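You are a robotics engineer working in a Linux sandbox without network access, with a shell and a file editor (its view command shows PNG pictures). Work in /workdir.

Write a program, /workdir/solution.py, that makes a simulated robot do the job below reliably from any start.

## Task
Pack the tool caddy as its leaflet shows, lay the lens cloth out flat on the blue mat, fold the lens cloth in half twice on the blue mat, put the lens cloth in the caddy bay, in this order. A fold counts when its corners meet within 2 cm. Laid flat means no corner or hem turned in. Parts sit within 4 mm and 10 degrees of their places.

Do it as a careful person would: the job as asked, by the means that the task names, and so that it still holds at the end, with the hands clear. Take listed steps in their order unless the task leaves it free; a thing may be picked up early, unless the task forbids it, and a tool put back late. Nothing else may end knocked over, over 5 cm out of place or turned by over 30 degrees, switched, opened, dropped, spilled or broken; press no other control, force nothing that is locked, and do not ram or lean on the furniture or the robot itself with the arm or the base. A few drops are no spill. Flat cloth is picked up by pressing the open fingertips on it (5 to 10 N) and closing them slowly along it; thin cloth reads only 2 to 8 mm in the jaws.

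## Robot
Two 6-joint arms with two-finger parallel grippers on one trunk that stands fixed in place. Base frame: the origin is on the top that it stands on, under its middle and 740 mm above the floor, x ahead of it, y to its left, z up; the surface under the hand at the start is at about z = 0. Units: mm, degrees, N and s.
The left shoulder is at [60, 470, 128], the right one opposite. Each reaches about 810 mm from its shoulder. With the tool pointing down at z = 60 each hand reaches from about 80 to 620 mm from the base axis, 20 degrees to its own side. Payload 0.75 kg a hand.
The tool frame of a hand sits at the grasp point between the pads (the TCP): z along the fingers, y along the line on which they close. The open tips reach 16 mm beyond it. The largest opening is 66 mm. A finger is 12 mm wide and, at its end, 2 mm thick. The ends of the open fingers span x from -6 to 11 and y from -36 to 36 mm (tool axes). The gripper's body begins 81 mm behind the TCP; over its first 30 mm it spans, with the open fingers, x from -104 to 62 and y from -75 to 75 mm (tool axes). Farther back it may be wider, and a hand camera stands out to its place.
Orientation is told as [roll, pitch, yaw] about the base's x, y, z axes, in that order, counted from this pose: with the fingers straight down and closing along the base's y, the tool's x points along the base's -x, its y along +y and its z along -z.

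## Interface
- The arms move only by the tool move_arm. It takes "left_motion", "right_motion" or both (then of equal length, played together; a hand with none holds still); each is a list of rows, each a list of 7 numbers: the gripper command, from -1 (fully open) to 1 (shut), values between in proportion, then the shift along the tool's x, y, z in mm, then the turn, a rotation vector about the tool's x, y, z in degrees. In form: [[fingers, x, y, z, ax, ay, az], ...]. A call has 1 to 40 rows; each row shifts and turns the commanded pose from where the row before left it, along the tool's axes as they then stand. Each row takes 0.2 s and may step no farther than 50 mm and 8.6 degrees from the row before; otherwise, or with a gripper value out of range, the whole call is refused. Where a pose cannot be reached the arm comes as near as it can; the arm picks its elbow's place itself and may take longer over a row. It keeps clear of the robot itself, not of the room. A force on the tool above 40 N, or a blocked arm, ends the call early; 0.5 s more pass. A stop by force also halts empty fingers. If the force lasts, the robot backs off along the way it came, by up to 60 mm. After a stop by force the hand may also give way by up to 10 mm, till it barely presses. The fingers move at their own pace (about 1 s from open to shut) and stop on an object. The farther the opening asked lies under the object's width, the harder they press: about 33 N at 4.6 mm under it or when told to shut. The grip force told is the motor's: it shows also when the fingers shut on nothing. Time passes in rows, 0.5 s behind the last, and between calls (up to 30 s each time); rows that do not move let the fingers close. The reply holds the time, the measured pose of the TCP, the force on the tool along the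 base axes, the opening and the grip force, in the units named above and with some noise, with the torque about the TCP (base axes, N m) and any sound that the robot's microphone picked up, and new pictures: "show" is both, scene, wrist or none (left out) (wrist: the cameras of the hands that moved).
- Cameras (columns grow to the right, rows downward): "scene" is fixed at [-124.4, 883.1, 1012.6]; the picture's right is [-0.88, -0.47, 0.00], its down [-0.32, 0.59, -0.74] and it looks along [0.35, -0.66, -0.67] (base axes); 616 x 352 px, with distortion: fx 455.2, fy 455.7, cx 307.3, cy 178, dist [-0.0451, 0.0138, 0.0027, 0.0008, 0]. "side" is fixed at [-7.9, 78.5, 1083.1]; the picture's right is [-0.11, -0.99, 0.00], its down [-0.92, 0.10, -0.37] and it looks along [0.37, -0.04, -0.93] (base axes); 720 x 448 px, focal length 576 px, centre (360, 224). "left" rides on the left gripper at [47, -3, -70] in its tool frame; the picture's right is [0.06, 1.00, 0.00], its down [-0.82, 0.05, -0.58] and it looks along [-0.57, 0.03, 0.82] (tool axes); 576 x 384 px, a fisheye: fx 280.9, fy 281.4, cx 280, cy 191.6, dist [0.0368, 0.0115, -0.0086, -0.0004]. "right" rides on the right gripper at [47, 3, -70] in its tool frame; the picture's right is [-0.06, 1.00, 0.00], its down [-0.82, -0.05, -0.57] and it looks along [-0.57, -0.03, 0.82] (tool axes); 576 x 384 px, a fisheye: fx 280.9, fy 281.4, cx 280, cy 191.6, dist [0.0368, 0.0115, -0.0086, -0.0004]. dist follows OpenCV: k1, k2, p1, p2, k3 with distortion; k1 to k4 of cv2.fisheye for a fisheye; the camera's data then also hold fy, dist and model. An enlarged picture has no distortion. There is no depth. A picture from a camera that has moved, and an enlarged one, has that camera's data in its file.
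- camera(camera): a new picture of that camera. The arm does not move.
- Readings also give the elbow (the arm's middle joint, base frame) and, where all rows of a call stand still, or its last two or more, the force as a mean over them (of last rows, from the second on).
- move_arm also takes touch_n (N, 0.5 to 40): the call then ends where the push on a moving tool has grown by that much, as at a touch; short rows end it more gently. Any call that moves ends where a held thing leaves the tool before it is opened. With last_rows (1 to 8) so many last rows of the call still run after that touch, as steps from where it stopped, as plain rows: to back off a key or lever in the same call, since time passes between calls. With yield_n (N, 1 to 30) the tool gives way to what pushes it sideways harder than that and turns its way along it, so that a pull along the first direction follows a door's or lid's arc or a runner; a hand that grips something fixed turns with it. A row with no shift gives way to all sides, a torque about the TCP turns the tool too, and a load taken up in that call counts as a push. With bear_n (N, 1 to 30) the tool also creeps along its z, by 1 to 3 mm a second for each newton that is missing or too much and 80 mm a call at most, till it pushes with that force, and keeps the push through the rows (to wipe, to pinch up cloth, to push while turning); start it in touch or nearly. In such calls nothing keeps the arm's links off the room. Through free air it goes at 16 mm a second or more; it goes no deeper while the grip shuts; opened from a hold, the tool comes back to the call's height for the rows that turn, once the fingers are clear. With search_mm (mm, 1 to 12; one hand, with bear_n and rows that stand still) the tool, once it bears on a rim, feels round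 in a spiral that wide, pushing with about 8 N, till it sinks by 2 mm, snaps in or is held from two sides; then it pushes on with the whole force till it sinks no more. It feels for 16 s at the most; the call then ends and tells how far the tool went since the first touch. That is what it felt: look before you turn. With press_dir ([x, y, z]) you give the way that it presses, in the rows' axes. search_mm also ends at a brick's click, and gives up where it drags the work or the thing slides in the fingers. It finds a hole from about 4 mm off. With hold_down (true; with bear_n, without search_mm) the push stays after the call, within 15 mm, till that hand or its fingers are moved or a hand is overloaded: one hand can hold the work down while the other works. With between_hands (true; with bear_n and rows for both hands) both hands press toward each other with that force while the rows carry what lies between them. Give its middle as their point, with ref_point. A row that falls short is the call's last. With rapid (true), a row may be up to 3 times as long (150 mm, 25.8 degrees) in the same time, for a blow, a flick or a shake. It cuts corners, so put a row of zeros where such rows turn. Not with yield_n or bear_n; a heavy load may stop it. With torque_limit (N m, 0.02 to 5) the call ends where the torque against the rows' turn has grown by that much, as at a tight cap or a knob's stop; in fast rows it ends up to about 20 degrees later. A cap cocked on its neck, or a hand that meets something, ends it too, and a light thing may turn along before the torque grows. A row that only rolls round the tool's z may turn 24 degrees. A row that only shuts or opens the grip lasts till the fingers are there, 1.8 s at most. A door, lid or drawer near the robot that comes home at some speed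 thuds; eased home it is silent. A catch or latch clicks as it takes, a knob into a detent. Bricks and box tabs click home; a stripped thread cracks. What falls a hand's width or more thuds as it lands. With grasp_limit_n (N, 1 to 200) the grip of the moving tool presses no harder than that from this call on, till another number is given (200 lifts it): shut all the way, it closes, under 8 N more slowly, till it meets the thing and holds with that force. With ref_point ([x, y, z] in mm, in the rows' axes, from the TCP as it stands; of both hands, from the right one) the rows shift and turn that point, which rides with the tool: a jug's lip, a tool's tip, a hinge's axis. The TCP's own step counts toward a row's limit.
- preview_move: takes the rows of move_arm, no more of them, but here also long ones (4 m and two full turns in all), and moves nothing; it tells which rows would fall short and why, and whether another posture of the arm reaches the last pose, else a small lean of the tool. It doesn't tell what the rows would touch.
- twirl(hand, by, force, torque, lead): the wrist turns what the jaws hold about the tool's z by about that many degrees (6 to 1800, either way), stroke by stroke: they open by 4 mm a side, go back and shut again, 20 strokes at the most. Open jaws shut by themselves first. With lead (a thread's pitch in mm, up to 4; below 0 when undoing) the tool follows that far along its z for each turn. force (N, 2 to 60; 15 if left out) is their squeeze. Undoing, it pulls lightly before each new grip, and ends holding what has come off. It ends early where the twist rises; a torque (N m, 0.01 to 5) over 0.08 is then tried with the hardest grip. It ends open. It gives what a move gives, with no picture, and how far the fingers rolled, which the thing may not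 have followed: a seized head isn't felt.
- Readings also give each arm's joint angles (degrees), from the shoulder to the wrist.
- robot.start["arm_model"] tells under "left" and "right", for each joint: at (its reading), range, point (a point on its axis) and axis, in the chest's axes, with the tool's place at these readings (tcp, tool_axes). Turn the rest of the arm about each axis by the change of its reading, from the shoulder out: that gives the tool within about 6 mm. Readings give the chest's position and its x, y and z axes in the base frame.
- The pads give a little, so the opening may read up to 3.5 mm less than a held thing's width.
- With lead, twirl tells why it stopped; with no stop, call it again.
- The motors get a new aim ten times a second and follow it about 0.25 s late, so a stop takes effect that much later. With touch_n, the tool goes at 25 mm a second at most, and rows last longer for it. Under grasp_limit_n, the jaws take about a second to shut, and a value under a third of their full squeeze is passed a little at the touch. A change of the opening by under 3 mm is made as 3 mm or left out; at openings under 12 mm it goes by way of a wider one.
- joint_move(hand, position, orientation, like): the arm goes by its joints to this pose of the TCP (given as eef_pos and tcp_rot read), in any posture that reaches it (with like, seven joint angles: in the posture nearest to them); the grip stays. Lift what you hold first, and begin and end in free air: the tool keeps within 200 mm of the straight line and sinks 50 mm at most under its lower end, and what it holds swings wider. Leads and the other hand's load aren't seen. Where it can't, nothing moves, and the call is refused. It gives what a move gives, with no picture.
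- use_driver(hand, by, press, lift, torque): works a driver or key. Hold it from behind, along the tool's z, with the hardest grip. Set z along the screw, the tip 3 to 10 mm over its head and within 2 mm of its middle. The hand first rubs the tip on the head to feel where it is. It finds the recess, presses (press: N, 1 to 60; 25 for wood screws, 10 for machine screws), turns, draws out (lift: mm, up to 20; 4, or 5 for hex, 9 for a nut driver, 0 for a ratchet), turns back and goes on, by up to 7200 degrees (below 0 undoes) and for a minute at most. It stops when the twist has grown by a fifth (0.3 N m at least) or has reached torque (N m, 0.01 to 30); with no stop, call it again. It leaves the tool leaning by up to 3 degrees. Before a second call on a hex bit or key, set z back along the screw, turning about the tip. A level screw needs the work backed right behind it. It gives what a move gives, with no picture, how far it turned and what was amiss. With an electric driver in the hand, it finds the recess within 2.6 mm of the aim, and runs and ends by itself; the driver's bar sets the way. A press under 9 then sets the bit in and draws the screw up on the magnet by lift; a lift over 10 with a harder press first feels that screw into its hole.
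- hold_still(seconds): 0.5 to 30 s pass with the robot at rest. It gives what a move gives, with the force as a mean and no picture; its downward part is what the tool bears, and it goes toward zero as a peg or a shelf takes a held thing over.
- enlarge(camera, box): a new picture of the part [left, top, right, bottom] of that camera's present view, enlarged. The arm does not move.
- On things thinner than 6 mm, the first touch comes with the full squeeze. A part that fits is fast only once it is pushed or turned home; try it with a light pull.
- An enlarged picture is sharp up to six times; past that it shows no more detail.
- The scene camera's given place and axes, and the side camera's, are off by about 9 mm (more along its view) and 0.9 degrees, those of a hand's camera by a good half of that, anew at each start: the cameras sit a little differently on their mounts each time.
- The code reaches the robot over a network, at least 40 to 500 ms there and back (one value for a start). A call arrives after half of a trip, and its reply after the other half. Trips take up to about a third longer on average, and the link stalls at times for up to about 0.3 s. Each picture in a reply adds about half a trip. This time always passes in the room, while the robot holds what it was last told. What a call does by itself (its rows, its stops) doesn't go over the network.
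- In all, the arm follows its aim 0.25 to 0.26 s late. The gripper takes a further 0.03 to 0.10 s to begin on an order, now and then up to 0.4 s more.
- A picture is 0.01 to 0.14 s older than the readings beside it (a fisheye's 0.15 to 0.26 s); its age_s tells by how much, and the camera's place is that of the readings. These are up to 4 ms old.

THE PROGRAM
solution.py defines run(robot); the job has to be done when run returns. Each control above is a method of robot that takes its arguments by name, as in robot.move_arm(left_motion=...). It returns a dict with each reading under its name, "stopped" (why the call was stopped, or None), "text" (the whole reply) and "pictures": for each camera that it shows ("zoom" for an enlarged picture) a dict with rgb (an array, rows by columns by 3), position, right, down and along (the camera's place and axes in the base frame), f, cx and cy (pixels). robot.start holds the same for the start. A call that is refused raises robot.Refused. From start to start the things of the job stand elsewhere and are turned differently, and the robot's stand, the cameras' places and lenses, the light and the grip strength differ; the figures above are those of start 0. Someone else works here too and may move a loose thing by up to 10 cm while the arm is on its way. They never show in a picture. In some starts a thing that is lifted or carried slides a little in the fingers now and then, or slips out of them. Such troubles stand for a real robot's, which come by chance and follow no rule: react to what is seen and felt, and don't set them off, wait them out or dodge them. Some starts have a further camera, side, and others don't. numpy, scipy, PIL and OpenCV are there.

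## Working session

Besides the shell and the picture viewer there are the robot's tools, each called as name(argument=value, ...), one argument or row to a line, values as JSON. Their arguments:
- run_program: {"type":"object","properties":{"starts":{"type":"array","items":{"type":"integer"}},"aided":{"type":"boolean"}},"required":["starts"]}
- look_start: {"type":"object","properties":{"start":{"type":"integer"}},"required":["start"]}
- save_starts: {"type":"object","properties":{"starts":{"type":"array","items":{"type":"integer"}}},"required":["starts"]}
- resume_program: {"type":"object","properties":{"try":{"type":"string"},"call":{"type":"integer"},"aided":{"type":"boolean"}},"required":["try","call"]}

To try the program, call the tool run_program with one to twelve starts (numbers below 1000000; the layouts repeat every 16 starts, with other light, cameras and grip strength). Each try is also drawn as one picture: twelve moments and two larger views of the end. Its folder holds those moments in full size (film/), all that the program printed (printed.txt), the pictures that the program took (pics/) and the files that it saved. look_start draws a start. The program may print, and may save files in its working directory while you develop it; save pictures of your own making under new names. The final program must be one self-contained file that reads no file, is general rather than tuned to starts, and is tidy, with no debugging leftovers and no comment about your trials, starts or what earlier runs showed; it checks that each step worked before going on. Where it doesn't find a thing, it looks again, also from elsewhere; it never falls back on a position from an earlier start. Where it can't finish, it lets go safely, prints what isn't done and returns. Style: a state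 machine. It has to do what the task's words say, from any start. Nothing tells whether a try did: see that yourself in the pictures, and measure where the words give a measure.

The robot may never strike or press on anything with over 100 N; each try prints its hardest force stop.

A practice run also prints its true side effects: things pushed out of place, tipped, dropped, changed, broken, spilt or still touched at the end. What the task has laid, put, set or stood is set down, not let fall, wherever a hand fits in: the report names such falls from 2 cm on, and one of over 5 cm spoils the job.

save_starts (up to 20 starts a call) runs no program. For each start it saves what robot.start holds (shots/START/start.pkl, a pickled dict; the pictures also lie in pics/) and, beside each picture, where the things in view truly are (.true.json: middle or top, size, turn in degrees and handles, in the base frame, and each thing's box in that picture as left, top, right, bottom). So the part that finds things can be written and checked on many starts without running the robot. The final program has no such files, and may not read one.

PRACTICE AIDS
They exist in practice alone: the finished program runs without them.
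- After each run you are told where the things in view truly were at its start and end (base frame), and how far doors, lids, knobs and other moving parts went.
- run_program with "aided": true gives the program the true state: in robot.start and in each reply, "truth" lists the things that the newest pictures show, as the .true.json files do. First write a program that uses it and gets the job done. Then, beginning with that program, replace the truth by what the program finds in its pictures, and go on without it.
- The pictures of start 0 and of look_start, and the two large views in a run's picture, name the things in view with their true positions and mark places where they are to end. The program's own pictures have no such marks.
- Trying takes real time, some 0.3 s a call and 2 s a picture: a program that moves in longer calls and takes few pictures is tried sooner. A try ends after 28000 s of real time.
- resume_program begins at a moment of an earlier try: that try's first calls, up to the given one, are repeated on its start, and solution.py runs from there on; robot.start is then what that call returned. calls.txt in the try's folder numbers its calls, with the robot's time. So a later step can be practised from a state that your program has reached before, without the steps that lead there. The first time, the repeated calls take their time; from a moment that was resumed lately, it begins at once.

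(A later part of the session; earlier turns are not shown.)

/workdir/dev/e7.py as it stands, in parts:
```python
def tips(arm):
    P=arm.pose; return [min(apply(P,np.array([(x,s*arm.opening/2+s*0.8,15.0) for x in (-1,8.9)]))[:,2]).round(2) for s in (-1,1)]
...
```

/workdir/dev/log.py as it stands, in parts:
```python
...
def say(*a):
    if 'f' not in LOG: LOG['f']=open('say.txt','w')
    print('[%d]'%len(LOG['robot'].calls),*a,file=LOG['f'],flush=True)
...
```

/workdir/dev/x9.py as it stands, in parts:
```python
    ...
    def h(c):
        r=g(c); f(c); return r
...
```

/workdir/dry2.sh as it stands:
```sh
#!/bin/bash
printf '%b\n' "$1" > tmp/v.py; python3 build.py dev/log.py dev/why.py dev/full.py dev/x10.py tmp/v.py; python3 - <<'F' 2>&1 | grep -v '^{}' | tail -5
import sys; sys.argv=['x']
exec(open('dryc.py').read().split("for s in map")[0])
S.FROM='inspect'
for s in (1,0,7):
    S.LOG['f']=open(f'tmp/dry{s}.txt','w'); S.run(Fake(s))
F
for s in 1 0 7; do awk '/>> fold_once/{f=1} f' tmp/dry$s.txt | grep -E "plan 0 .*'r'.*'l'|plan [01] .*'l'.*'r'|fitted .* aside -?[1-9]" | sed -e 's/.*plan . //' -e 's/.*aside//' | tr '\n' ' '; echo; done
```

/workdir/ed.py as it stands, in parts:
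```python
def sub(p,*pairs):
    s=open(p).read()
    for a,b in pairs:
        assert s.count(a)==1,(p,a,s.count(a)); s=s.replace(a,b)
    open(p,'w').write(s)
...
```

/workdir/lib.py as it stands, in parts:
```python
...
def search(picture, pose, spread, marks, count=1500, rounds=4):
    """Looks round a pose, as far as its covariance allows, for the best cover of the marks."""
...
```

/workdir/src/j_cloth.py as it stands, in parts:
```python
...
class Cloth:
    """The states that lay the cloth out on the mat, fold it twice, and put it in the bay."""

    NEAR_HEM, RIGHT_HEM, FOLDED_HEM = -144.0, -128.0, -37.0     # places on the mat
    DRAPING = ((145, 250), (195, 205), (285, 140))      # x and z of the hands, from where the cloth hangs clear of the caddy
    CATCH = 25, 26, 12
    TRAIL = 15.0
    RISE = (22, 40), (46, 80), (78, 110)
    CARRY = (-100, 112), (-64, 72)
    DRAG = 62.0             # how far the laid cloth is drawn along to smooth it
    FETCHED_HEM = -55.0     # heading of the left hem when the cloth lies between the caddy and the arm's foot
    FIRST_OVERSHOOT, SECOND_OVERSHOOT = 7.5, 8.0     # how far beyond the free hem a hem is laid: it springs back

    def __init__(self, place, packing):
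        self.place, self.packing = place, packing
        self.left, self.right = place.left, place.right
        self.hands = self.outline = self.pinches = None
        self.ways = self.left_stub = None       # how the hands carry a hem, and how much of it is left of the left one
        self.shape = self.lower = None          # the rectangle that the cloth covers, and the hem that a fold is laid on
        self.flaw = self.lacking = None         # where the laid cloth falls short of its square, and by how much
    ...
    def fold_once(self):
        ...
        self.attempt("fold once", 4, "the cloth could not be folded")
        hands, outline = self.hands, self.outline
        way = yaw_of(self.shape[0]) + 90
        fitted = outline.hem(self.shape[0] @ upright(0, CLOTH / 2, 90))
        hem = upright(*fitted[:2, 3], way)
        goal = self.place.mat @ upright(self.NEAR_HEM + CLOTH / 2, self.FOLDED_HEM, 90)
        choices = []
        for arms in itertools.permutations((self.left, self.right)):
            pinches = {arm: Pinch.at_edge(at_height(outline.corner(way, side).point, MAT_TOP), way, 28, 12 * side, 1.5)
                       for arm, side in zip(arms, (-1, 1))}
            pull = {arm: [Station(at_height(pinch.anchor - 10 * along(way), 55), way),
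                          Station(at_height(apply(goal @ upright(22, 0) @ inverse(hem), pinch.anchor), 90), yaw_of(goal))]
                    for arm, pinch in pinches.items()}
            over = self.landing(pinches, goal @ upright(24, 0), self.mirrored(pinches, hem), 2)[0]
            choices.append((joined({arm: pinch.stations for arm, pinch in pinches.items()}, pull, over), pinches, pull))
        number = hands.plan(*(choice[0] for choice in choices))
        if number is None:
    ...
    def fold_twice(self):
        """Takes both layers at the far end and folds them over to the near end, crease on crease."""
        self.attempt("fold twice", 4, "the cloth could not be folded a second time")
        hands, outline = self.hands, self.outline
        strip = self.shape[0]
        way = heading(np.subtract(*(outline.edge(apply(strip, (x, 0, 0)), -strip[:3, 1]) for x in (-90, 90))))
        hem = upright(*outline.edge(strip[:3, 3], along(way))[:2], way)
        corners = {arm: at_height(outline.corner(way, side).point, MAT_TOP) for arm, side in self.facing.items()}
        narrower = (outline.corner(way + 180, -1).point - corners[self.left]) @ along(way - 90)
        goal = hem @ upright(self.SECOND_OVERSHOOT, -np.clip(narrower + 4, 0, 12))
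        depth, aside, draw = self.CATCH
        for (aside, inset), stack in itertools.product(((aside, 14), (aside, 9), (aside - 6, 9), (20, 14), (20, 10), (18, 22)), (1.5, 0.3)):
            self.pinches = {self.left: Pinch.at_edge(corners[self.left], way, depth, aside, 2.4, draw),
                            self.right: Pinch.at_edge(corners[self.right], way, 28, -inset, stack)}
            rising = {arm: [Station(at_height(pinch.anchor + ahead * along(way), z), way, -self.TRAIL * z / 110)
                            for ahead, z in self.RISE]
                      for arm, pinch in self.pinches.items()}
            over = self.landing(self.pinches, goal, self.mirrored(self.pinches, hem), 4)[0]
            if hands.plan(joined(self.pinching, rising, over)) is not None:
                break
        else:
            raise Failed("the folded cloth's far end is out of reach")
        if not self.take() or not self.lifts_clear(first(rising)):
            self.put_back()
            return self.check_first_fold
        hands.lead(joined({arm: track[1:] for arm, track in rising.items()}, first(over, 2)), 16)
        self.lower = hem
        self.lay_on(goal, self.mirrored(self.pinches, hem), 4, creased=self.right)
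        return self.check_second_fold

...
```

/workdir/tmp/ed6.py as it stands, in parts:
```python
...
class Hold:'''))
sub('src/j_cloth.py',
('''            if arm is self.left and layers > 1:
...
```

```bash
cd /workdir; cat dev/x11.py dev/var.py dev/full.py dev/from.py; grep -E ">> (find|fold_once|fold_twice|stow|check_bay)" runs/048_start92/say.txt runs/048_start99/say.txt | cut -c1-120; cat tmp/when.py; cat tmp/f2c.py
```

```text
def variant(n): pass
def lead_spy(h,r,tracks,*a):
    if len(next(iter(tracks.values())))>9 and all(t[-1].opening==0 for t in tracks.values()): say('    swept',*['%s o%.1f'%(a.side[0],a.opening) for a in tracks])
spy(Hands,'lead',lead_spy)
LAYOUTS=np.array([[325, -440, 511, -397], [302, -583, 423, -408], [309, -583, 672, -514], [330, -523, 458, -351], [300, -533, 493, -337], [298, -471, 439, -313], [325, -540, 428, -392], [378, -514, 439, -334], [325, -490, 470, -368], [342, -510, 666, -552], [322, -588, 454, -391], [325, -490, 515, -421], [300, -511, 542, -578], [301, -526, 306, -391], [301, -527, 496, -362], [325, -490, 483, -425]])
def layout(robot):
    try: return int(np.linalg.norm(LAYOUTS-np.r_[truth(robot.start,'lens cloth')[0]['centre'][:2],truth(robot.start,'solder pump')[0]['centre'][:2]],axis=1).argmin())
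    except Exception: return 0
def trial2(robot,f=trial):
    variant(layout(robot)); f(robot)
trial=trial2
def spy(cls,name,show):
    f=getattr(cls,name)
    def g(self,*a,**k):
        r=f(self,*a,**k)
        try: show(self,r,*a)
        except Exception: say('spy',name,traceback.format_exc()[-200:])
        return r
    g.__name__=name; setattr(cls,name,g)
def ints(v): return ','.join('%d'%round(x) for x in np.ravel(v))
def true_cloth(w):
    for name,kw,r in LOG['robot'].calls[::-1][:3]:
        c=truth(r,'lens cloth')
        if c:
            maty=round((w.mat[1,3]-40)/50)*50+40; C=apply(w.mat@inverse(upright(370,maty)),np.array(c[0]['own_corners'],float))
            return C,c[0]['lies_open'],c[0]['top_z']
def cloth_line(w):
    t=true_cloth(w); return '' if t is None else ' '.join(ints(p) for p in t[0])+' open %.2f top %d'%t[1:]
def held_line(p,r,picture):
    g=p.grasp; say('    held in_hand',(inverse(PADS)@g.in_hand)[:3,3].round(1),g.in_hand[:3,2].round(3),'open',p.arm.opening,'off',p.offset.round(1))
    LOG['robot'].note('held',p.part.pocket,picture.tool,picture.camera,g.in_hand.copy())
spy(Packing,'see_held',held_line)
spy(Packing,'see_caddy',lambda p,r,*a:say('    caddy',r and (r.matches,round(r.share,2),r.change.round(1)),'bias',((p.bias@p.arm.pose)-p.arm.pose)[:3,3].round(1)))
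spy(Packing,'observe',lambda p,r,*a:say('    seen',r,' '.join('%.2f'%q.score for q in p.loose)))
spy(Body,'settle',lambda b,r,arm,pose:say('    settle',r,(arm.pose-pose)[:3,3].round(1),step_between(arm.pose,pose)[3:].round(1)))
spy(Cloth,'overview',lambda c,o,*a:(say('  overview area %.3f in view %.2f'%(o.area/CLOTH**2,o.in_view),'| true',cloth_line(c.place)),LOG['robot'].note('outline',o.points.astype(np.float32),true_cloth(c.place))))
spy(Pinch,'fitted',lambda q,r,*a:say('    fitted',r if r is None else (r.anchor-q.anchor)[:2].round(1),'G%.0f aside %.0f'%(q.depth,q.aside)))
spy(Hands,'plan',lambda h,r,*a:say('  plan',r,r is not None and [(x.arm.side[0],x.side,int(x.lean)) for x in h.holds.values()]))
spy(Hands,'press',lambda h,r,st,*a:say('    press',*['%s F%s off %s tilt %s'%(a.side[0],ints(a.force),(a.pose-h.holds[a].pose(s))[:3,3].round(1),step_between(h.holds[a].pose(s),a.pose)[3:5].round(1)) for a,(s,) in st.items()]))
spy(Hands,'pinch',lambda h,r,ps:say('    pinch',*['%s at %s G%d o%.1f'%(a.side[0],ints(p.anchor),p.depth,a.opening) for a,p in ps.items()]))
def lead_line(h,r,tracks,*a):
    if 'pictures' in h.place.reply and h.place.reply['pictures'] or len(next(iter(tracks.values())))==1 and next(iter(tracks.values()))[0].point[2]>200:
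        say('    lead',*['%s %s o%.1f F%s'%(a.side[0],ints(a.tip),a.opening,ints(a.force)) for a in tracks],'|',cloth_line(h.place) if h.place.reply['pictures'] else '')
spy(Hands,'lead',lead_line)
def drive(w,p,c,state):
    while state:
        name=state.__name__; owner=state.__self__; t0=time.process_time()
        if owner is c or name=='choose': w.robot.note('state',name); snap(w)
        if owner is c: say('>>',name)
        try: state=state()
        except Failed as e:
            say('FAILED',e); print('FAILED',e)
            if owner is c and name=='turn_over' and c.outline.area>0.88*CLOTH**2: state=c.fold_once; continue
            if owner is c: break
            w.grip([w.right],WIDEST); w.park(w.right); state=c.find; continue
        g=p.grasp; extra=''
        if owner is p:
            if name in('choose','approach') and g and p.part and p.part.pose is not None:
                T=g.tool(p.part.pose); extra=f'at {p.part.pose[:3,3].round(1)} yaw {yaw_of(T@frame(rotation=POINTING_DOWN)):.0f} lean {180-tilt_of(T):.0f} open {g.opening:.0f}'
            if name in('align','insert','sink'): extra=f'off {p.offset.round(1)} F {p.arm.force}'
            if name=='press_home': extra=f'proud {p.proud:.1f}'
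            say(name,p.part and p.part.pocket,extra,'t=%d cpu=%.1f'%(w.reply['time_s'],time.process_time()-t0))
        else:
            if name=='inspect': extra='area %.3f '%(c.outline.area/CLOTH**2)+'lacking %.1f at %s'%(c.lacking,ints(c.flaw))
            if name in('check_first_fold','check_second_fold'): extra='shape %s %.1f %s'%(ints(c.shape[0][:2,3]),yaw_of(c.shape[0]),(2*c.shape[1]).round(1))
            say('<<',name,extra,'t=%d cpu=%.1f'%(w.reply['time_s'],time.process_time()-t0))
            if name in globals().get('STOP',()): break
    print({k if isinstance(k,str) else k[0]+'*':v for k,v in (p.tries+c.tries).items() if v>1},int(w.reply['time_s']))
def setup(robot):
    w=begin(robot); p=Packing(w,None); c=Cloth(w,p); p.then=c.find
    if 'FROM' in globals():
        for part in p.parts: part.packed,part.pose=True,w.caddy@part.seats()[0]
        c.hands=Hands(w,w.furniture+[s.placed(w.caddy) for s in ROUND_BAY]+[block((-200,200),(MAT_HALF+15,500),(0,12),500).placed(w.mat)],p.bodies())
    return w,p,c
def trial(robot):
    w,p,c=setup(robot); state=p.survey
    if 'FROM' in globals():
        state=getattr(c,FROM)
        if FROM=='lift': c.overview(c.on_mat(-20,-15),3)
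        if FROM=='fold_twice':
            state=c.check_first_fold; w.look(w.left); C=true_cloth(w)[0]; c.lower=upright(*(C[0]+C[1])[:2]/2,heading(C[1]-C[0])+90)
    drive(w,p,c,state)
def why(h,r,*choices):
    if r is not None: return
    for tracks in choices:
        for arm,track in tracks.items():
            for side in (1,-1):
                out=[]
                for st in track:
                    ok=[(lean,Hold(arm,side,lean).pose(st)) for lean in span(40,4)]; ok=[(l,P) for l,P in ok if arm.at_ease(P) and abs(arm.twist(P))<163]
                    good=[l for l,P in ok if h._room(arm,[st],[P])>7]
                    out.append('%d..%d'%(min(good),max(good)) if good else 'room' if ok else 'reach')
                say('  why',arm.side,side,' '.join(out))
            say('  why pts',' '.join(ints(st.point) for st in track))
if "WHY" in globals(): spy(Hands,"plan",why)
def inspect2(c,f=Cloth.inspect):
    r=f(c)
    if 'FORCE_TURN' in globals() and r.__name__=='fold_once' and not c.tries['turn over']: say('  would fold now'); return c.turn_over
    return r
inspect2.__name__='inspect'; Cloth.inspect=inspect2
FROM="fold_twice"
Cloth.worst_miss0=Cloth.worst_miss
Cloth.worst_miss=lambda c,l:(c.worst_miss0(l)[0],c.worst_miss0(l)[1]*(l<200))
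runs/048_start92/say.txt:[161] >> find
runs/048_start92/say.txt:[238] >> fold_once
runs/048_start92/say.txt:[268] >> fold_twice
runs/048_start92/say.txt:[291] >> stow
runs/048_start92/say.txt:[302] >> check_bay
runs/048_start99/say.txt:[176] >> find
runs/048_start99/say.txt:[249] >> fold_once
runs/048_start99/say.txt:[280] >> fold_twice
runs/048_start99/say.txt:[304] >> stow
runs/048_start99/say.txt:[315] >> check_bay
import sys,pic,numpy as np
run=sys.argv[1]; start,calls,notes=pic.load(run)[:3]
last={}
states={n[0]:n[2] for n in notes if n[1]=='state'}
for i,(name,kw,r) in enumerate(calls,1):
    for t in r.get('truth') or []:
        if t['name'] in ('caddy bay','tool caddy','blue mat'):
            v=np.r_[t.get('centre') or t.get('top'),t['yaw']]
            k=t['name']
            if k in last and np.abs(v-last[k][1]).max()>0.9: print(k,'between',last[k][0],i,last[k][1],v,[s for n,s in states.items() if n<i][-1])
            last[k]=(i,v)
import sys,glob,re,numpy as np
def C(line):
    m=re.search(r'(-?\d+,-?\d+,-?\d+ ){4}open',line)
    return m and np.array([list(map(int,p.split(','))) for p in m[0].split()[:4]])
V=lambda t:np.array(list(map(int,t.split(','))))
for d in sorted(glob.glob('runs/'+sys.argv[1]+'*')):
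    L=[l for l in open(d+'/say.txt') if 'why' not in l]
    ii=[i for i,l in enumerate(L) if '>> fold_once' in l]
    jj=[i for i,l in enumerate(L) if 'lifts clear True' in l]
    if not ii or not jj: continue
    i=ii[-1]; c=C([l for l in L[:i] if 'overview' in l][-1]); k=np.argsort(c[:,0]); n,f=k[:2],k[2:]; order=[n[c[n,1].argmax()],f[c[f,1].argmax()],f[c[f,1].argmin()],n[c[n,1].argmin()]]
    j=jj[-1]; i=max(i for i,l in enumerate(L[:j]) if '>> fold_twice' in l)
    S=L[i:]; S=S[:next((j for j,l in enumerate(S) if '<< fold_tw' in l),len(S))]
    leads=[l for l in S if 'lead l' in l and ' r ' in l]
    tip=lambda l:V(re.search(r'lead l (\S+)',l)[1])
    a=V(re.search(r'l at (\S+)',[l for l in S if ' pinch ' in l and 'l at' in l][-1])[1])
    before=C(leads[0])[order]; up=leads[-3]; land=leads[-2]; rel=leads[-1]; end=C([l for l in S if C(l) is not None][-1])[order]
    f=lambda v:'%d,%d,%d'%tuple(v)
    rel_=lambda l,k:(C(l)[order][k]-tip(l))*(-1,1,1)
    fin=lambda c,k:(c[k]-end[0]*(1,1,0))*(-1,1,1)
    print(d[-2:],re.search(r"\('l', (.*?)\)",''.join(S))[1].replace(' ',''),'o'+re.search(r'lead l \S+ o(\S+)',up)[1],
      'depth in/out',before[2,0]-a[0],before[1,0]-a[0],'| up',f(rel_(up,2)),f(rel_(up,1)),'| c0,c3 moved',before[0,0]-end[0,0],before[3,0]-end[3,0],'| tip',f((tip(land)-end[0]*(1,1,0))*(-1,1,1)),
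      '| rel',f(fin(C(rel)[order],2)),f(fin(C(rel)[order],1)),'| end',f(fin(end,2)),f(fin(end,1)),'c3',f(fin(end,3)))
```

```bash
cd /workdir; grep -E "^\[[0-9]+\] <<" runs/048_start92/say.txt | sed -e 's/shape.*t=/t=/' | tr '\n' ';' | cut -c1-900; echo; cat m.py; python3 m.py 3 520 053_start46:12:l 053_start46:13:l 053_start46:15:l 053_start46:16:l 053_start46:20:l 053_start46:27:l
```

```text
[164] << find  t=497 cpu=0.8;[173] << fetch  t=535 cpu=0.8;[182] << lift  t=567 cpu=0.6;[193] << lay  t=600 cpu=0.5;[197] << inspect area 0.894 lacking 43.0 at 489,77,3 t=619 cpu=0.7;[235] << turn_over  t=726 cpu=1.2;[238] << inspect area 1.022 lacking 7.4 at 460,223,3 t=742 cpu=0.9;[266] << fold_once  t=834 cpu=4.2;[268] << check_first_fold t=845 cpu=0.8;[290] << fold_twice  t=916 cpu=1.7;[291] << check_second_fold t=920 cpu=0.2;[302] << stow  t=959 cpu=0.3;[305] << check_bay  t=972 cpu=0.2;

"""m.py cols width run:call[:cam] ... -> tmp/a.png"""
import sys,pic
L={}; ims=[]; lab=[]
for a in sys.argv[3:]:
    run,n,*cam=a.split(':')
    if run not in L: L[run]=pic.load(run)
    for c,p in L[run][1][int(n)-1][2]['pictures'].items():
        if not cam or c.startswith(cam[0]): ims.append(pic.rgb(p)); lab.append(a.replace('_start','/'))
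pic.sheet(ims,'tmp/a.png',int(sys.argv[1]),int(sys.argv[2]),lab)
```

View /workdir/tmp/a.png

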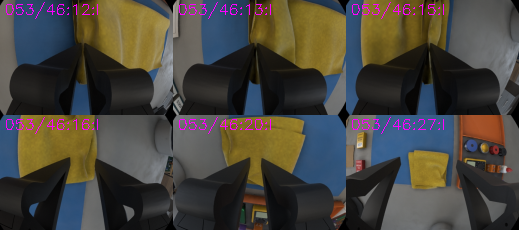

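```bash
cd /workdir; python3 m.py 2 1150 053_start46:15:l 053_start46:16:l 053_start46:20:l 053_start46:27:l
```

```text
(no output)
```

View /workdir/tmp/a.png

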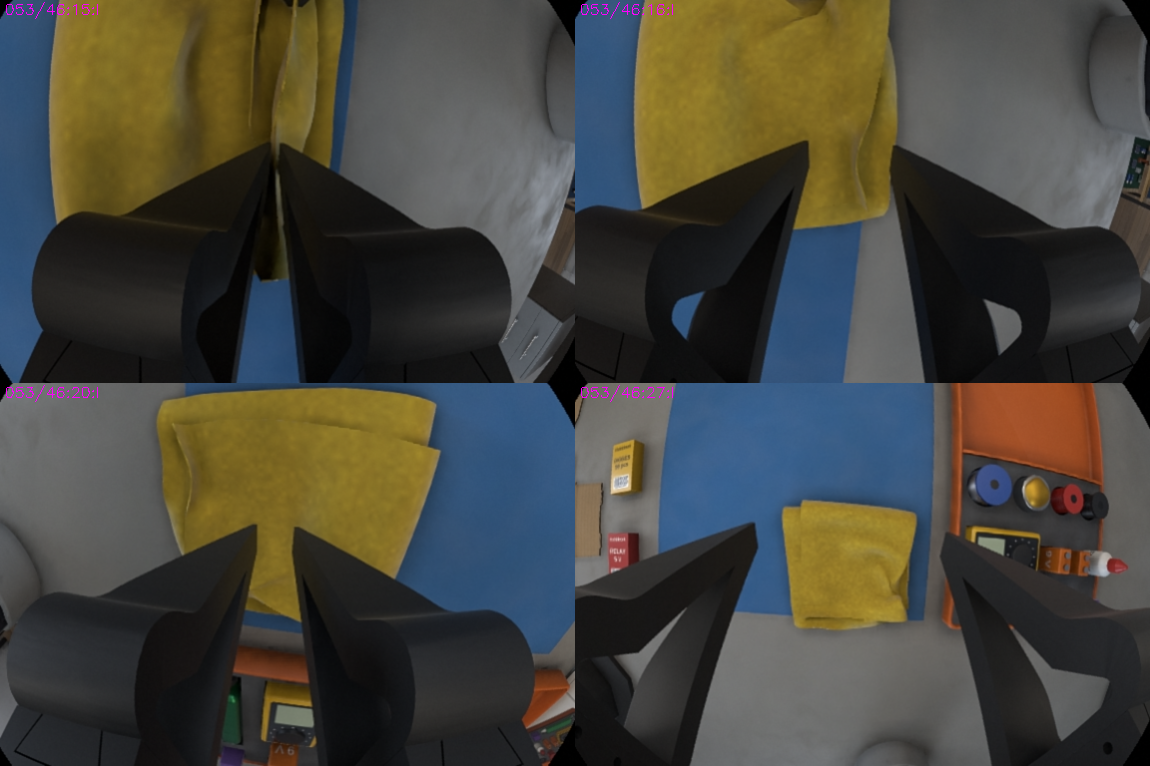

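```bash
cd /workdir; cat > tmp/f1s.py <<'F'
import sys,glob,re,numpy as np
def C(line):
    m=re.search(r'(-?\d+,-?\d+,-?\d+ ){4}open',line)
    return m and np.array([list(map(int,p.split(','))) for p in m[0].split()[:4]],float)
V=lambda t:np.array(list(map(int,t.split(','))),float)
R=[]
for d in sorted(glob.glob('runs/'+sys.argv[1]+'*')):
    L=[l for l in open(d+'/say.txt') if 'why' not in l]
    ii=[i for i,l in enumerate(L) if '>> fold_once' in l]
    if not ii: continue
    i=ii[-1]; c=C([l for l in L[:i] if 'overview' in l][-1]); k=np.argsort(c[:,0]); n,f=k[:2],k[2:]; order=[n[c[n,1].argmax()],f[c[f,1].argmax()],f[c[f,1].argmin()],n[c[n,1].argmin()]]
    S=L[i:]; j=next((j for j,l in enumerate(S) if 'overview' in l),None)
    if j is None: continue
    e=C(S[j])[order]; c=c[order]; S=S[:j]
    if np.linalg.norm(e[3]-e[0])>50: continue
    def fr(c):
        u=(c[1]-c[0])[:2]; u/=np.linalg.norm(u); return np.array([u,[-u[1],u[0]]])
    A=fr(c); B=fr(e)
    sk=[A@(c[3]-c[0])[:2],A@(c[2]-c[1])[:2]]; r=[B@(e[3]-e[0])[:2],B@(e[2]-e[1])[:2]]
    leads=[l for l in S if 'lead l' in l and ' r ' in l]
    land=leads[-2]; cl=C(land)[order]; tips=np.array([V(re.search(r'lead l (\S+)',land)[1]),V(re.search(r' r (\S+)',land)[1])]); near=tips[:,0].argmin(); tips=tips[[near,1-near]]
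    Bl=fr(cl); t=[Bl@(tips[0]-cl[0])[:2],Bl@(tips[1]-cl[1])[:2]]; h=[Bl@(cl[3]-tips[0])[:2],Bl@(cl[2]-tips[1])[:2]]
    yaw=lambda A:np.degrees(np.arctan2(A[0,1],A[0,0]))
    f=lambda v:'%3.0f,%3.0f'%tuple(v)
    print(d[5:8],d[-2:],'lr'[near],'yaw %4.1f %4.1f'%(yaw(A),yaw(B)),'len %3.0f %3.0f'%(np.linalg.norm(c[1]-c[0]),np.linalg.norm(e[1]-e[0])),'skew %3.0f %3.0f wid %3.0f %3.0f'%(sk[0][0],sk[1][0],-sk[0][1],-sk[1][1]),'| tip',f(t[0]),f(t[1]),'| c-tip',f(h[0]),f(h[1]),'| F1',f(r[0]),'%2.0f'%(e[3,2]-e[0,2]),f(r[1]),'%2.0f'%(e[2,2]-e[1,2]))
    R.append([sk[0][0],sk[1][0],*t[0],*t[1],*r[0],*r[1]])
R=np.array(R); print(R.mean(0).round(1),R.std(0).round(1)); print(np.corrcoef(R.T)[6:].round(2))
F
python3 tmp/f1s.py '04[678]'
```

```text
Traceback (most recent call last):
  File "/workdir/tmp/f1s.py", line 21, in <module>
    land=leads[-2]; cl=C(land)[order]; tips=np.array([V(re.search(r'lead l (\S+)',land)[1]),V(re.search(r' r (\S+)',land)[1])]); near=tips[:,0].argmin(); tips=tips[[near,1-near]]
         ~~~~~^^^^
IndexError: list index out of range
```

```bash
cd /workdir; sed -i 's/^    land=leads\[-2\]/    if len(leads)<4: continue\n    land=leads[-2]/' tmp/f1s.py; python3 tmp/f1s.py '04[678]'
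```

```text
046 70 l yaw -0.5 -3.1 len 240 238 skew  17  10 wid 246 238 | tip   6,-17 -19,-23 | c-tip  -9,  2   6, -2 | F1   7,-19 11  -7, 15  5
046 72 l yaw  0.5 -3.2 len 239 235 skew  17  12 wid 245 243 | tip   2,-21 -16,-24 | c-tip  -4, -0   8, -1 | F1  -7, -7  8  -9, 18  7
046 74 l yaw -1.9 -0.5 len 240 239 skew  23  14 wid 247 237 | tip  11,-16 -19,-18 | c-tip  -6, -0  11, -3 | F1   4, -8  9  -6,  6  2
047 81 l yaw -2.4 -2.8 len 242 242 skew  10   8 wid 239 244 | tip  18,-16  -6,-14 | c-tip -12, -1   8,  0 | F1   5, -2  6   3,  7 10
047 82 l yaw -1.6 -4.4 len 248 246 skew  17  10 wid 241 235 | tip  21,-22  -8,-13 | c-tip  -3,  2   6,  0 | F1   7, -5 13  -4, 10 10
047 86 l yaw -3.8 -2.4 len 242 243 skew  18  11 wid 233 238 | tip  21, -8 -12, -7 | c-tip -10, -0   5,  0 | F1   8, -2  1 -13,  8  0
047 90 l yaw -1.4 -2.9 len 244 239 skew   9   7 wid 238 242 | tip  15,-21  -8,-12 | c-tip  -7,  1  10, -3 | F1   3, -9 13  -2, 15  2
048 02 l yaw -4.7 -1.0 len 230 236 skew   2  16 wid 243 248 | tip  12,-20  -7,-15 | c-tip  -6, -3  10,  0 | F1   4,  2  0   3,  3  3
048 97 l yaw -1.4  7.5 len 240 238 skew   0   4 wid 244 234 | tip   0,-13 -16,-12 | c-tip -10, -1   6, -3 | F1  -9,  1 11 -10, -3  3
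048 98 l yaw -1.4 -2.6 len 241 241 skew   7   1 wid 239 245 | tip  24,-17  -4,-18 | c-tip  -9,  1   8,  0 | F1  14,  2 12   8,  2  4
[ 12.    9.2  13.  -17.1 -11.5 -15.7   3.8  -4.7  -3.8   8.1] [7.2 4.2 7.8 4.  5.2 4.9 6.5 6.1 6.4 6. ]
[[ 0.24 -0.11  0.86  0.07  0.5   0.11  1.   -0.03  0.52  0.01]
 [-0.61 -0.25  0.31  0.24  0.61  0.53 -0.03  1.    0.33 -0.75]
 [-0.43 -0.27  0.49 -0.46  0.76 -0.14  0.52  0.33  1.   -0.23]
 [ 0.58  0.32 -0.09 -0.42 -0.23 -0.4   0.01 -0.75 -0.23  1.  ]]
```

```bash
cd /workdir; sed -i "s/leads=\[l for l in S if 'lead l' in l and ' r ' in l\]/leads=[l for l in S if 'lead ' in l and ' r ' in l and ' l ' in l]/; s/r'lead l (\\\\S+)'/r' l (\\\\S+)'/" tmp/f1s.py; python3 tmp/f1s.py '04[678]'
```

```text
046 68 r yaw -1.2 -6.5 len 243 239 skew   8   5 wid 238 244 | tip   4, -8 -20,-34 | c-tip  -7, -1   6, -0 | F1  -7, -8  0 -10,  7 11
046 69 r yaw  2.4 -1.2 len 239 240 skew   9   4 wid 245 243 | tip   6,-17 -17,-34 | c-tip -12, -0   9, -1 | F1  -5,-14 14  -9,-55  7
046 70 l yaw -0.5 -3.1 len 240 238 skew  17  10 wid 246 238 | tip   6,-17 -19,-23 | c-tip  -9,  2   6, -2 | F1   7,-19 11  -7, 15  5
046 71 r yaw -2.6 -2.4 len 243 240 skew  14   8 wid 240 240 | tip   7,-12 -21,-30 | c-tip -12,  0   7, -1 | F1  -5, -1 11  -9, 13 10
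046 72 l yaw  0.5 -3.2 len 239 235 skew  17  12 wid 245 243 | tip   2,-21 -16,-24 | c-tip  -4, -0   8, -1 | F1  -7, -7  8  -9, 18  7
046 73 r yaw -1.9 -1.0 len 243 240 skew   9   7 wid 247 243 | tip   1,-15 -17,-34 | c-tip -17,  1   3,  0 | F1 -13, -1  5 -13, 20  8
046 74 l yaw -1.9 -0.5 len 240 239 skew  23  14 wid 247 237 | tip  11,-16 -19,-18 | c-tip  -6, -0  11, -3 | F1   4, -8  9  -6,  6  2
046 75 r yaw -1.9 -2.9 len 241 233 skew  10  13 wid 245 233 | tip  -2,-15 -14,-33 | c-tip -14,  0   4,  0 | F1 -14, -7  7  -8, 12  8
046 76 r yaw  2.6  1.4 len 240 242 skew -11 -17 wid 242 240 | tip   8,-19 -14,-30 | c-tip -12, -1  -8, -1 | F1  -4, -6 11 -10,-11 -3
046 77 r yaw -6.4 -0.2 len 241 238 skew   5   3 wid 238 244 | tip  18, -5   0,-29 | c-tip -12, -2   6, -0 | F1   8,  3  6  10, -8 12
046 78 r yaw -4.9  0.0 len 245 244 skew  15   1 wid 242 243 | tip   5,-15 -17,-31 | c-tip -11, -1 -16,  0 | F1  -7, -5 12 -25,-27 14
046 79 r yaw  0.5 -4.1 len 238 237 skew  13   9 wid 242 241 | tip   2,-15 -19,-36 | c-tip  -4, -2  10, -0 | F1  -8, -2 -1  -8, 16 11
047 80 r yaw -3.8 -4.8 len 242 238 skew   9   7 wid 247 242 | tip  12,-17 -10,-16 | c-tip -17, -6   8, -0 | F1  -2,-10  7  -3, -0 11
047 81 l yaw -2.4 -2.8 len 242 242 skew  10   8 wid 239 244 | tip  18,-16  -6,-14 | c-tip -12, -1   8,  0 | F1   5, -2  6   3,  7 10
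047 82 l yaw -1.6 -4.4 len 248 246 skew  17  10 wid 241 235 | tip  21,-22  -8,-13 | c-tip  -3,  2   6,  0 | F1   7, -5 13  -4, 10 10
047 83 r yaw -4.1 -5.8 len 240 238 skew   8   5 wid 236 239 | tip  15,-13  -4,-15 | c-tip -10, -1   7,  1 | F1   3, -3 14   1, 16  1
047 84 r yaw  0.5 -6.0 len 238 239 skew  15  11 wid 248 239 | tip  19,-15 -10, -7 | c-tip -12, -2  10,  0 | F1   2,-11  5  -3,  6 10
047 85 r yaw -2.1  0.0 len 242 241 skew  11   2 wid 247 242 | tip  23,-15  -7,-15 | c-tip -11,  0   2, -2 | F1  14,  3  9   3,  9  0
047 86 l yaw -3.8 -2.4 len 242 243 skew  18  11 wid 233 238 | tip  21, -8 -12, -7 | c-tip -10, -0   5,  0 | F1   8, -2  1 -13,  8  0
047 87 r yaw -8.1 -2.1 len 242 240 skew  12  13 wid 248 237 | tip  13,-15  -8, -8 | c-tip -10, -2   7,  0 | F1  -2, -5 -1  -6,  6 14
047 88 r yaw -6.8 -3.4 len 237 235 skew  10   8 wid 247 240 | tip  15,-19  -4,-16 | c-tip  -6, -1   1, -3 | F1   4, -3 12   3,  2  0
047 89 r yaw -5.8 -3.6 len 236 241 skew   7   9 wid 242 242 | tip  12,-16  -6,-14 | c-tip  -9, -8   7,  0 | F1   2,  0  4   3, -1 10
047 90 l yaw -1.4 -2.9 len 244 239 skew   9   7 wid 238 242 | tip  15,-21  -8,-12 | c-tip  -7,  1  10, -3 | F1   3, -9 13  -2, 15  2
047 91 r yaw -4.8 -2.9 len 237 241 skew   5   7 wid 244 244 | tip  13,-16  -6,-17 | c-tip  -7, -0   9,  0 | F1   4, -2  9   3, -1 10
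048 01 r yaw -1.7 -2.4 len 241 240 skew   6   3 wid 245 243 | tip  13,-13 -10,-13 | c-tip -13, -0  11,  0 | F1  -0,  4  8   3,  4 10
048 02 l yaw -4.7 -1.0 len 230 236 skew   2  16 wid 243 248 | tip  12,-20  -7,-15 | c-tip  -6, -3  10,  0 | F1   4,  2  0   3,  3  3
048 03 r yaw  0.5 -3.9 len 236 237 skew  -0  -1 wid 243 244 | tip  10, -8 -15,-18 | c-tip -17, -1  12, -1 | F1  -5, -2  4  -2,  4 10
048 16 r yaw -3.8 -4.1 len 244 240 skew  16   9 wid 247 241 | tip  18,-21  -9,-17 | c-tip -16, -0  11,  1 | F1   2, -9 10  -1,  4  9
048 92 r yaw  2.9 -1.2 len 239 239 skew   5   1 wid 243 242 | tip  17,-19 -10,-14 | c-tip -14, -0  11,  0 | F1   1, -3  9   2,  4  7
048 93 r yaw -3.3 -4.5 len 242 240 skew  13   6 wid 244 241 | tip  14,-21 -12,-16 | c-tip  -8, -4  10,  1 | F1  -1, -5  1  -1,  4  9
048 95 r yaw  1.7  1.7 len 238 238 skew  -7  -8 wid 247 243 | tip  12,-10  -9,-19 | c-tip -12, -2  -6, -1 | F1   4, 11 15   3, -3  3
048 96 r yaw  6.6  0.2 len 235 241 skew   7   9 wid 240 218 | tip  11,-13 -16,-24 | c-tip -18, -3  13, -1 | F1  -8, 10  2  -7, 10  8
048 97 l yaw -1.4  7.5 len 240 238 skew   0   4 wid 244 234 | tip   0,-13 -16,-12 | c-tip -10, -1   6, -3 | F1  -9,  1 11 -10, -3  3
048 98 l yaw -1.4 -2.6 len 241 241 skew   7   1 wid 239 245 | tip  24,-17  -4,-18 | c-tip  -9,  1   8,  0 | F1  14,  2 12   8,  2  4
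048 99 r yaw -1.0 -3.9 len 238 238 skew   6   3 wid 245 245 | tip  16,-18  -9,-18 | c-tip  -8, -3  11, -0 | F1   4,  4 -1   6,  1  8
[  9.    5.9  11.8 -15.4 -11.4 -19.9   0.2  -3.1  -3.3   3.2] [ 6.8  6.2  6.6  4.1  5.4  8.3  6.7  6.1  7.1 13.3]
[[ 0.1  -0.02  0.86 -0.1   0.67  0.57  1.    0.12  0.65  0.05]
 [-0.47 -0.26  0.22  0.35  0.33  0.11  0.12  1.    0.37  0.12]
 [-0.28 -0.05  0.63 -0.06  0.78  0.42  0.65  0.37  1.    0.13]
 [ 0.25  0.37  0.05 -0.02  0.01  0.23  0.05  0.12  0.13  1.  ]]
```

```bash
cd /workdir; cat > tmp/skew.py <<'F'
import sys,glob,re,numpy as np
def C(line):
    m=re.search(r'(-?\d+,-?\d+,-?\d+ ){4}open',line)
    return m and np.array([list(map(int,p.split(','))) for p in m[0].split()[:4]],float)
V=lambda t:np.array(list(map(int,t.split(','))),float)
for d in sorted(glob.glob('runs/'+sys.argv[1]+'*')):
    L=[l for l in open(d+'/say.txt') if 'why' not in l]
    ii=[i for i,l in enumerate(L) if '>> fold_once' in l]
    if not ii: continue
    i=ii[0]; states=[re.search(r'>> (\w+)',l)[1] for l in L[:i] if '>> ' in l]
    k=max(j for j in range(i) if '>> turn_over' in L[j] or '>> lay' in L[j]); S=L[k:i]
    c=C([l for l in S if 'overview' in l][0]); kk=np.argsort(c[:,0]); n,f=kk[:2],kk[2:]; order=[n[c[n,1].argmax()],f[c[f,1].argmax()],f[c[f,1].argmin()],n[c[n,1].argmin()]]
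    c=c[order]; S0=S[:next(j for j,l in enumerate(S) if 'overview' in l)]
    leads=[l for l in S0 if 'lead ' in l and ' r ' in l and ' l ' in l]
    tips=lambda l:[V(re.search(r' %s (\S+)'%s,l)[1]) for s in 'lr']
    maty=round((c[:,1].mean()-40)/50)*50+40
    hang=[l for l in leads if tips(l)[0][2]>200]
    g=lambda p:'%3.0f,%4.0f'%(p[0]-370,p[1]-maty)
    u=(c[1]-c[0]+c[2]-c[3])[:2]; v=(c[3]-c[0]+c[2]-c[1])[:2]
    print(d[5:8],d[-2:],maty,''.join(s[0] for s in states if s in('lay','turn_over','smooth','draw_left')).ljust(6),' '.join(map(g,c)),'skew %3.0f'%(u@v/np.linalg.norm(u)/2),'hang',*['%4.0f'%(t[1]-maty) for t in tips(hang[-1])] if hang else '','land',*['%4.0f'%(t[1]-maty) for t in tips(leads[-2])])
F
python3 tmp/skew.py '04[78]'
```

```text
047 80 190 lt     -142, 126  99, 110  90,-132 -149,-121 skew   6 hang   98 -120 land  100 -115
047 81 90 lt     -140, 120 102, 110 100,-134 -140,-119 skew  12 hang  100 -122 land  101 -118
047 82 90 lts    -133, 107 111,  97 118,-135 -123,-134 skew  14 hang   94 -125 land   92 -121
047 83 140 ltts   -126, 122 113, 105 101,-134 -130,-110 skew  12 hang   99 -121 land   99 -116
047 84 140 lts    -140, 116  95, 114 107,-125 -129,-122 skew  14 hang  103 -117 land  104 -112
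047 85 190 ltt    -147, 124  95, 115  88,-127 -145,-123 skew   4 hang  103 -119 land  103 -112
047 86 90 lt     -143, 124  98, 108  93,-130 -140,-110 skew  17 hang  101 -121 land  101 -117
047 87 140 lt     -127, 144 113, 110  93,-127 -150,-103 skew   8 hang  100 -121 land  101 -118
047 88 140 lt     -120, 132 115, 104  95,-135 -139,-114 skew   6 hang   97 -126 land   96 -123
047 89 140 lt     -138, 136  97, 112  81,-130 -156,-105 skew   8 hang  102 -120 land  101 -117
047 90 90 lt     -148, 111  96, 105  97,-137 -145,-127 skew  10 hang  100 -122 land   99 -121
047 91 140 lt     -132, 128 104, 108  90,-136 -148,-116 skew   6 hang   98 -125 land   96 -123
048 01 190 ltt    -141, 122 100, 115  96,-128 -142,-123 skew   4 hang  103 -117 land  104 -113
048 02 90 ltt    -134, 136  95, 117  90,-131 -152,-106 skew  11 hang  100 -120 land  102 -114
048 03 140 lt     -135, 112 101, 114 102,-130 -133,-131 skew  -0 hang  101 -122 land   99 -121
048 16 140 lts    -139, 129 103, 112  96,-129 -137,-111 skew  15 hang  103 -117 land  104 -114
048 92 140 lt     -155,  96  84, 108  97,-134 -138,-146 skew   3 hang   93 -129 land   93 -124
048 93 140 lt     -132, 126 110, 112 102,-129 -133,-118 skew   8 hang   99 -122 land  100 -119
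048 95 140 ltts   -125, 109 104, 112 101,-129 -137,-139 skew -14 hang  100 -120 land   99 -116
048 96 190 lttttttts -137, 118  96, 145 126, -70 -102,-120 skew  -5 hang   65 -113 land   95  -76
048 97 90 lss    -145, 143  84, 120  83, -98 -162,-102 skew   0 hang  116 -102 land  121  -94
048 98 90 ltt    -137, 114 104, 108  99,-137 -136,-125 skew   7 hang   99 -122 land   97 -121
048 99 140 lt     -138, 116 100, 112  99,-133 -136,-129 skew   5 hang  100 -123 land  100 -119
```

```bash
cd /workdir; PYTHONPATH=.:$PYTHONPATH python3 - <<'F'
from ed import sub
sub('src/j_cloth.py',("    CATCH = 25, 26, 12\n","    CATCH = 25, 50, 6\n    FIRST_ASIDE = 12\n"),
("FIRST_OVERSHOOT, SECOND_OVERSHOOT = 7.5, 8.0","FIRST_OVERSHOOT, SECOND_OVERSHOOT = 7.5, -1.0"),
("MAT_TOP), way, 28, 12 * side, 1.5)","MAT_TOP), way, 28, self.FIRST_ASIDE * side, 1.5)"),
("((aside, 14), (aside, 9), (aside - 6, 9), (20, 14), (20, 10), (18, 22))","((aside, 14), (aside, 9), (aside - 7, 9), (aside - 14, 9), (26, 14), (20, 10), (18, 22))"))
F
./dry2.sh "Cloth.FIRST_ASIDE=40"; grep -c FAILED tmp/dry?.txt
cat > dev/var.py <<'F'
def variant(n):
    if n%2==0: Cloth.FIRST_ASIDE,Cloth.FIRST_OVERSHOOT=40,4.5
    say('variant',n,Cloth.FIRST_ASIDE)
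F
cat dev/x11.py | head -3 | cut -c1-80; python3 build.py dev/log.py dev/why.py dev/full.py dev/x10.py dev/x11.py dev/var.py; grep -n "def variant" solution.py; python3 dryp.py 9 | tail -3
```

```text
[('l', 1, 0), ('r', -1, 0)]  -40  40 [('l', -1, -24), ('r', 1, -24)]  50  -14 
 -40  40 [('l', -1, -28), ('r', -1, 32)]  50  -14 
 -40  40 [('l', -1, -24), ('r', 1, -24)]  50  -14 
tmp/dry0.txt:0
tmp/dry1.txt:0
tmp/dry2.txt:0
tmp/dry3.txt:0
tmp/dry4.txt:0
tmp/dry5.txt:0
tmp/dry6.txt:0
tmp/dry7.txt:0
tmp/dry8.txt:0
tmp/dry9.txt:0
def variant(n): pass
def lead_spy(h,r,tracks,*a):
    if len(next(iter(tracks.values())))>9 and all(t[-1].opening==0 for t in trac
3089:def variant(n): pass
3095:def variant(n):
===== 9
{'solder spool': 2, 'left battery': 2} 338
```

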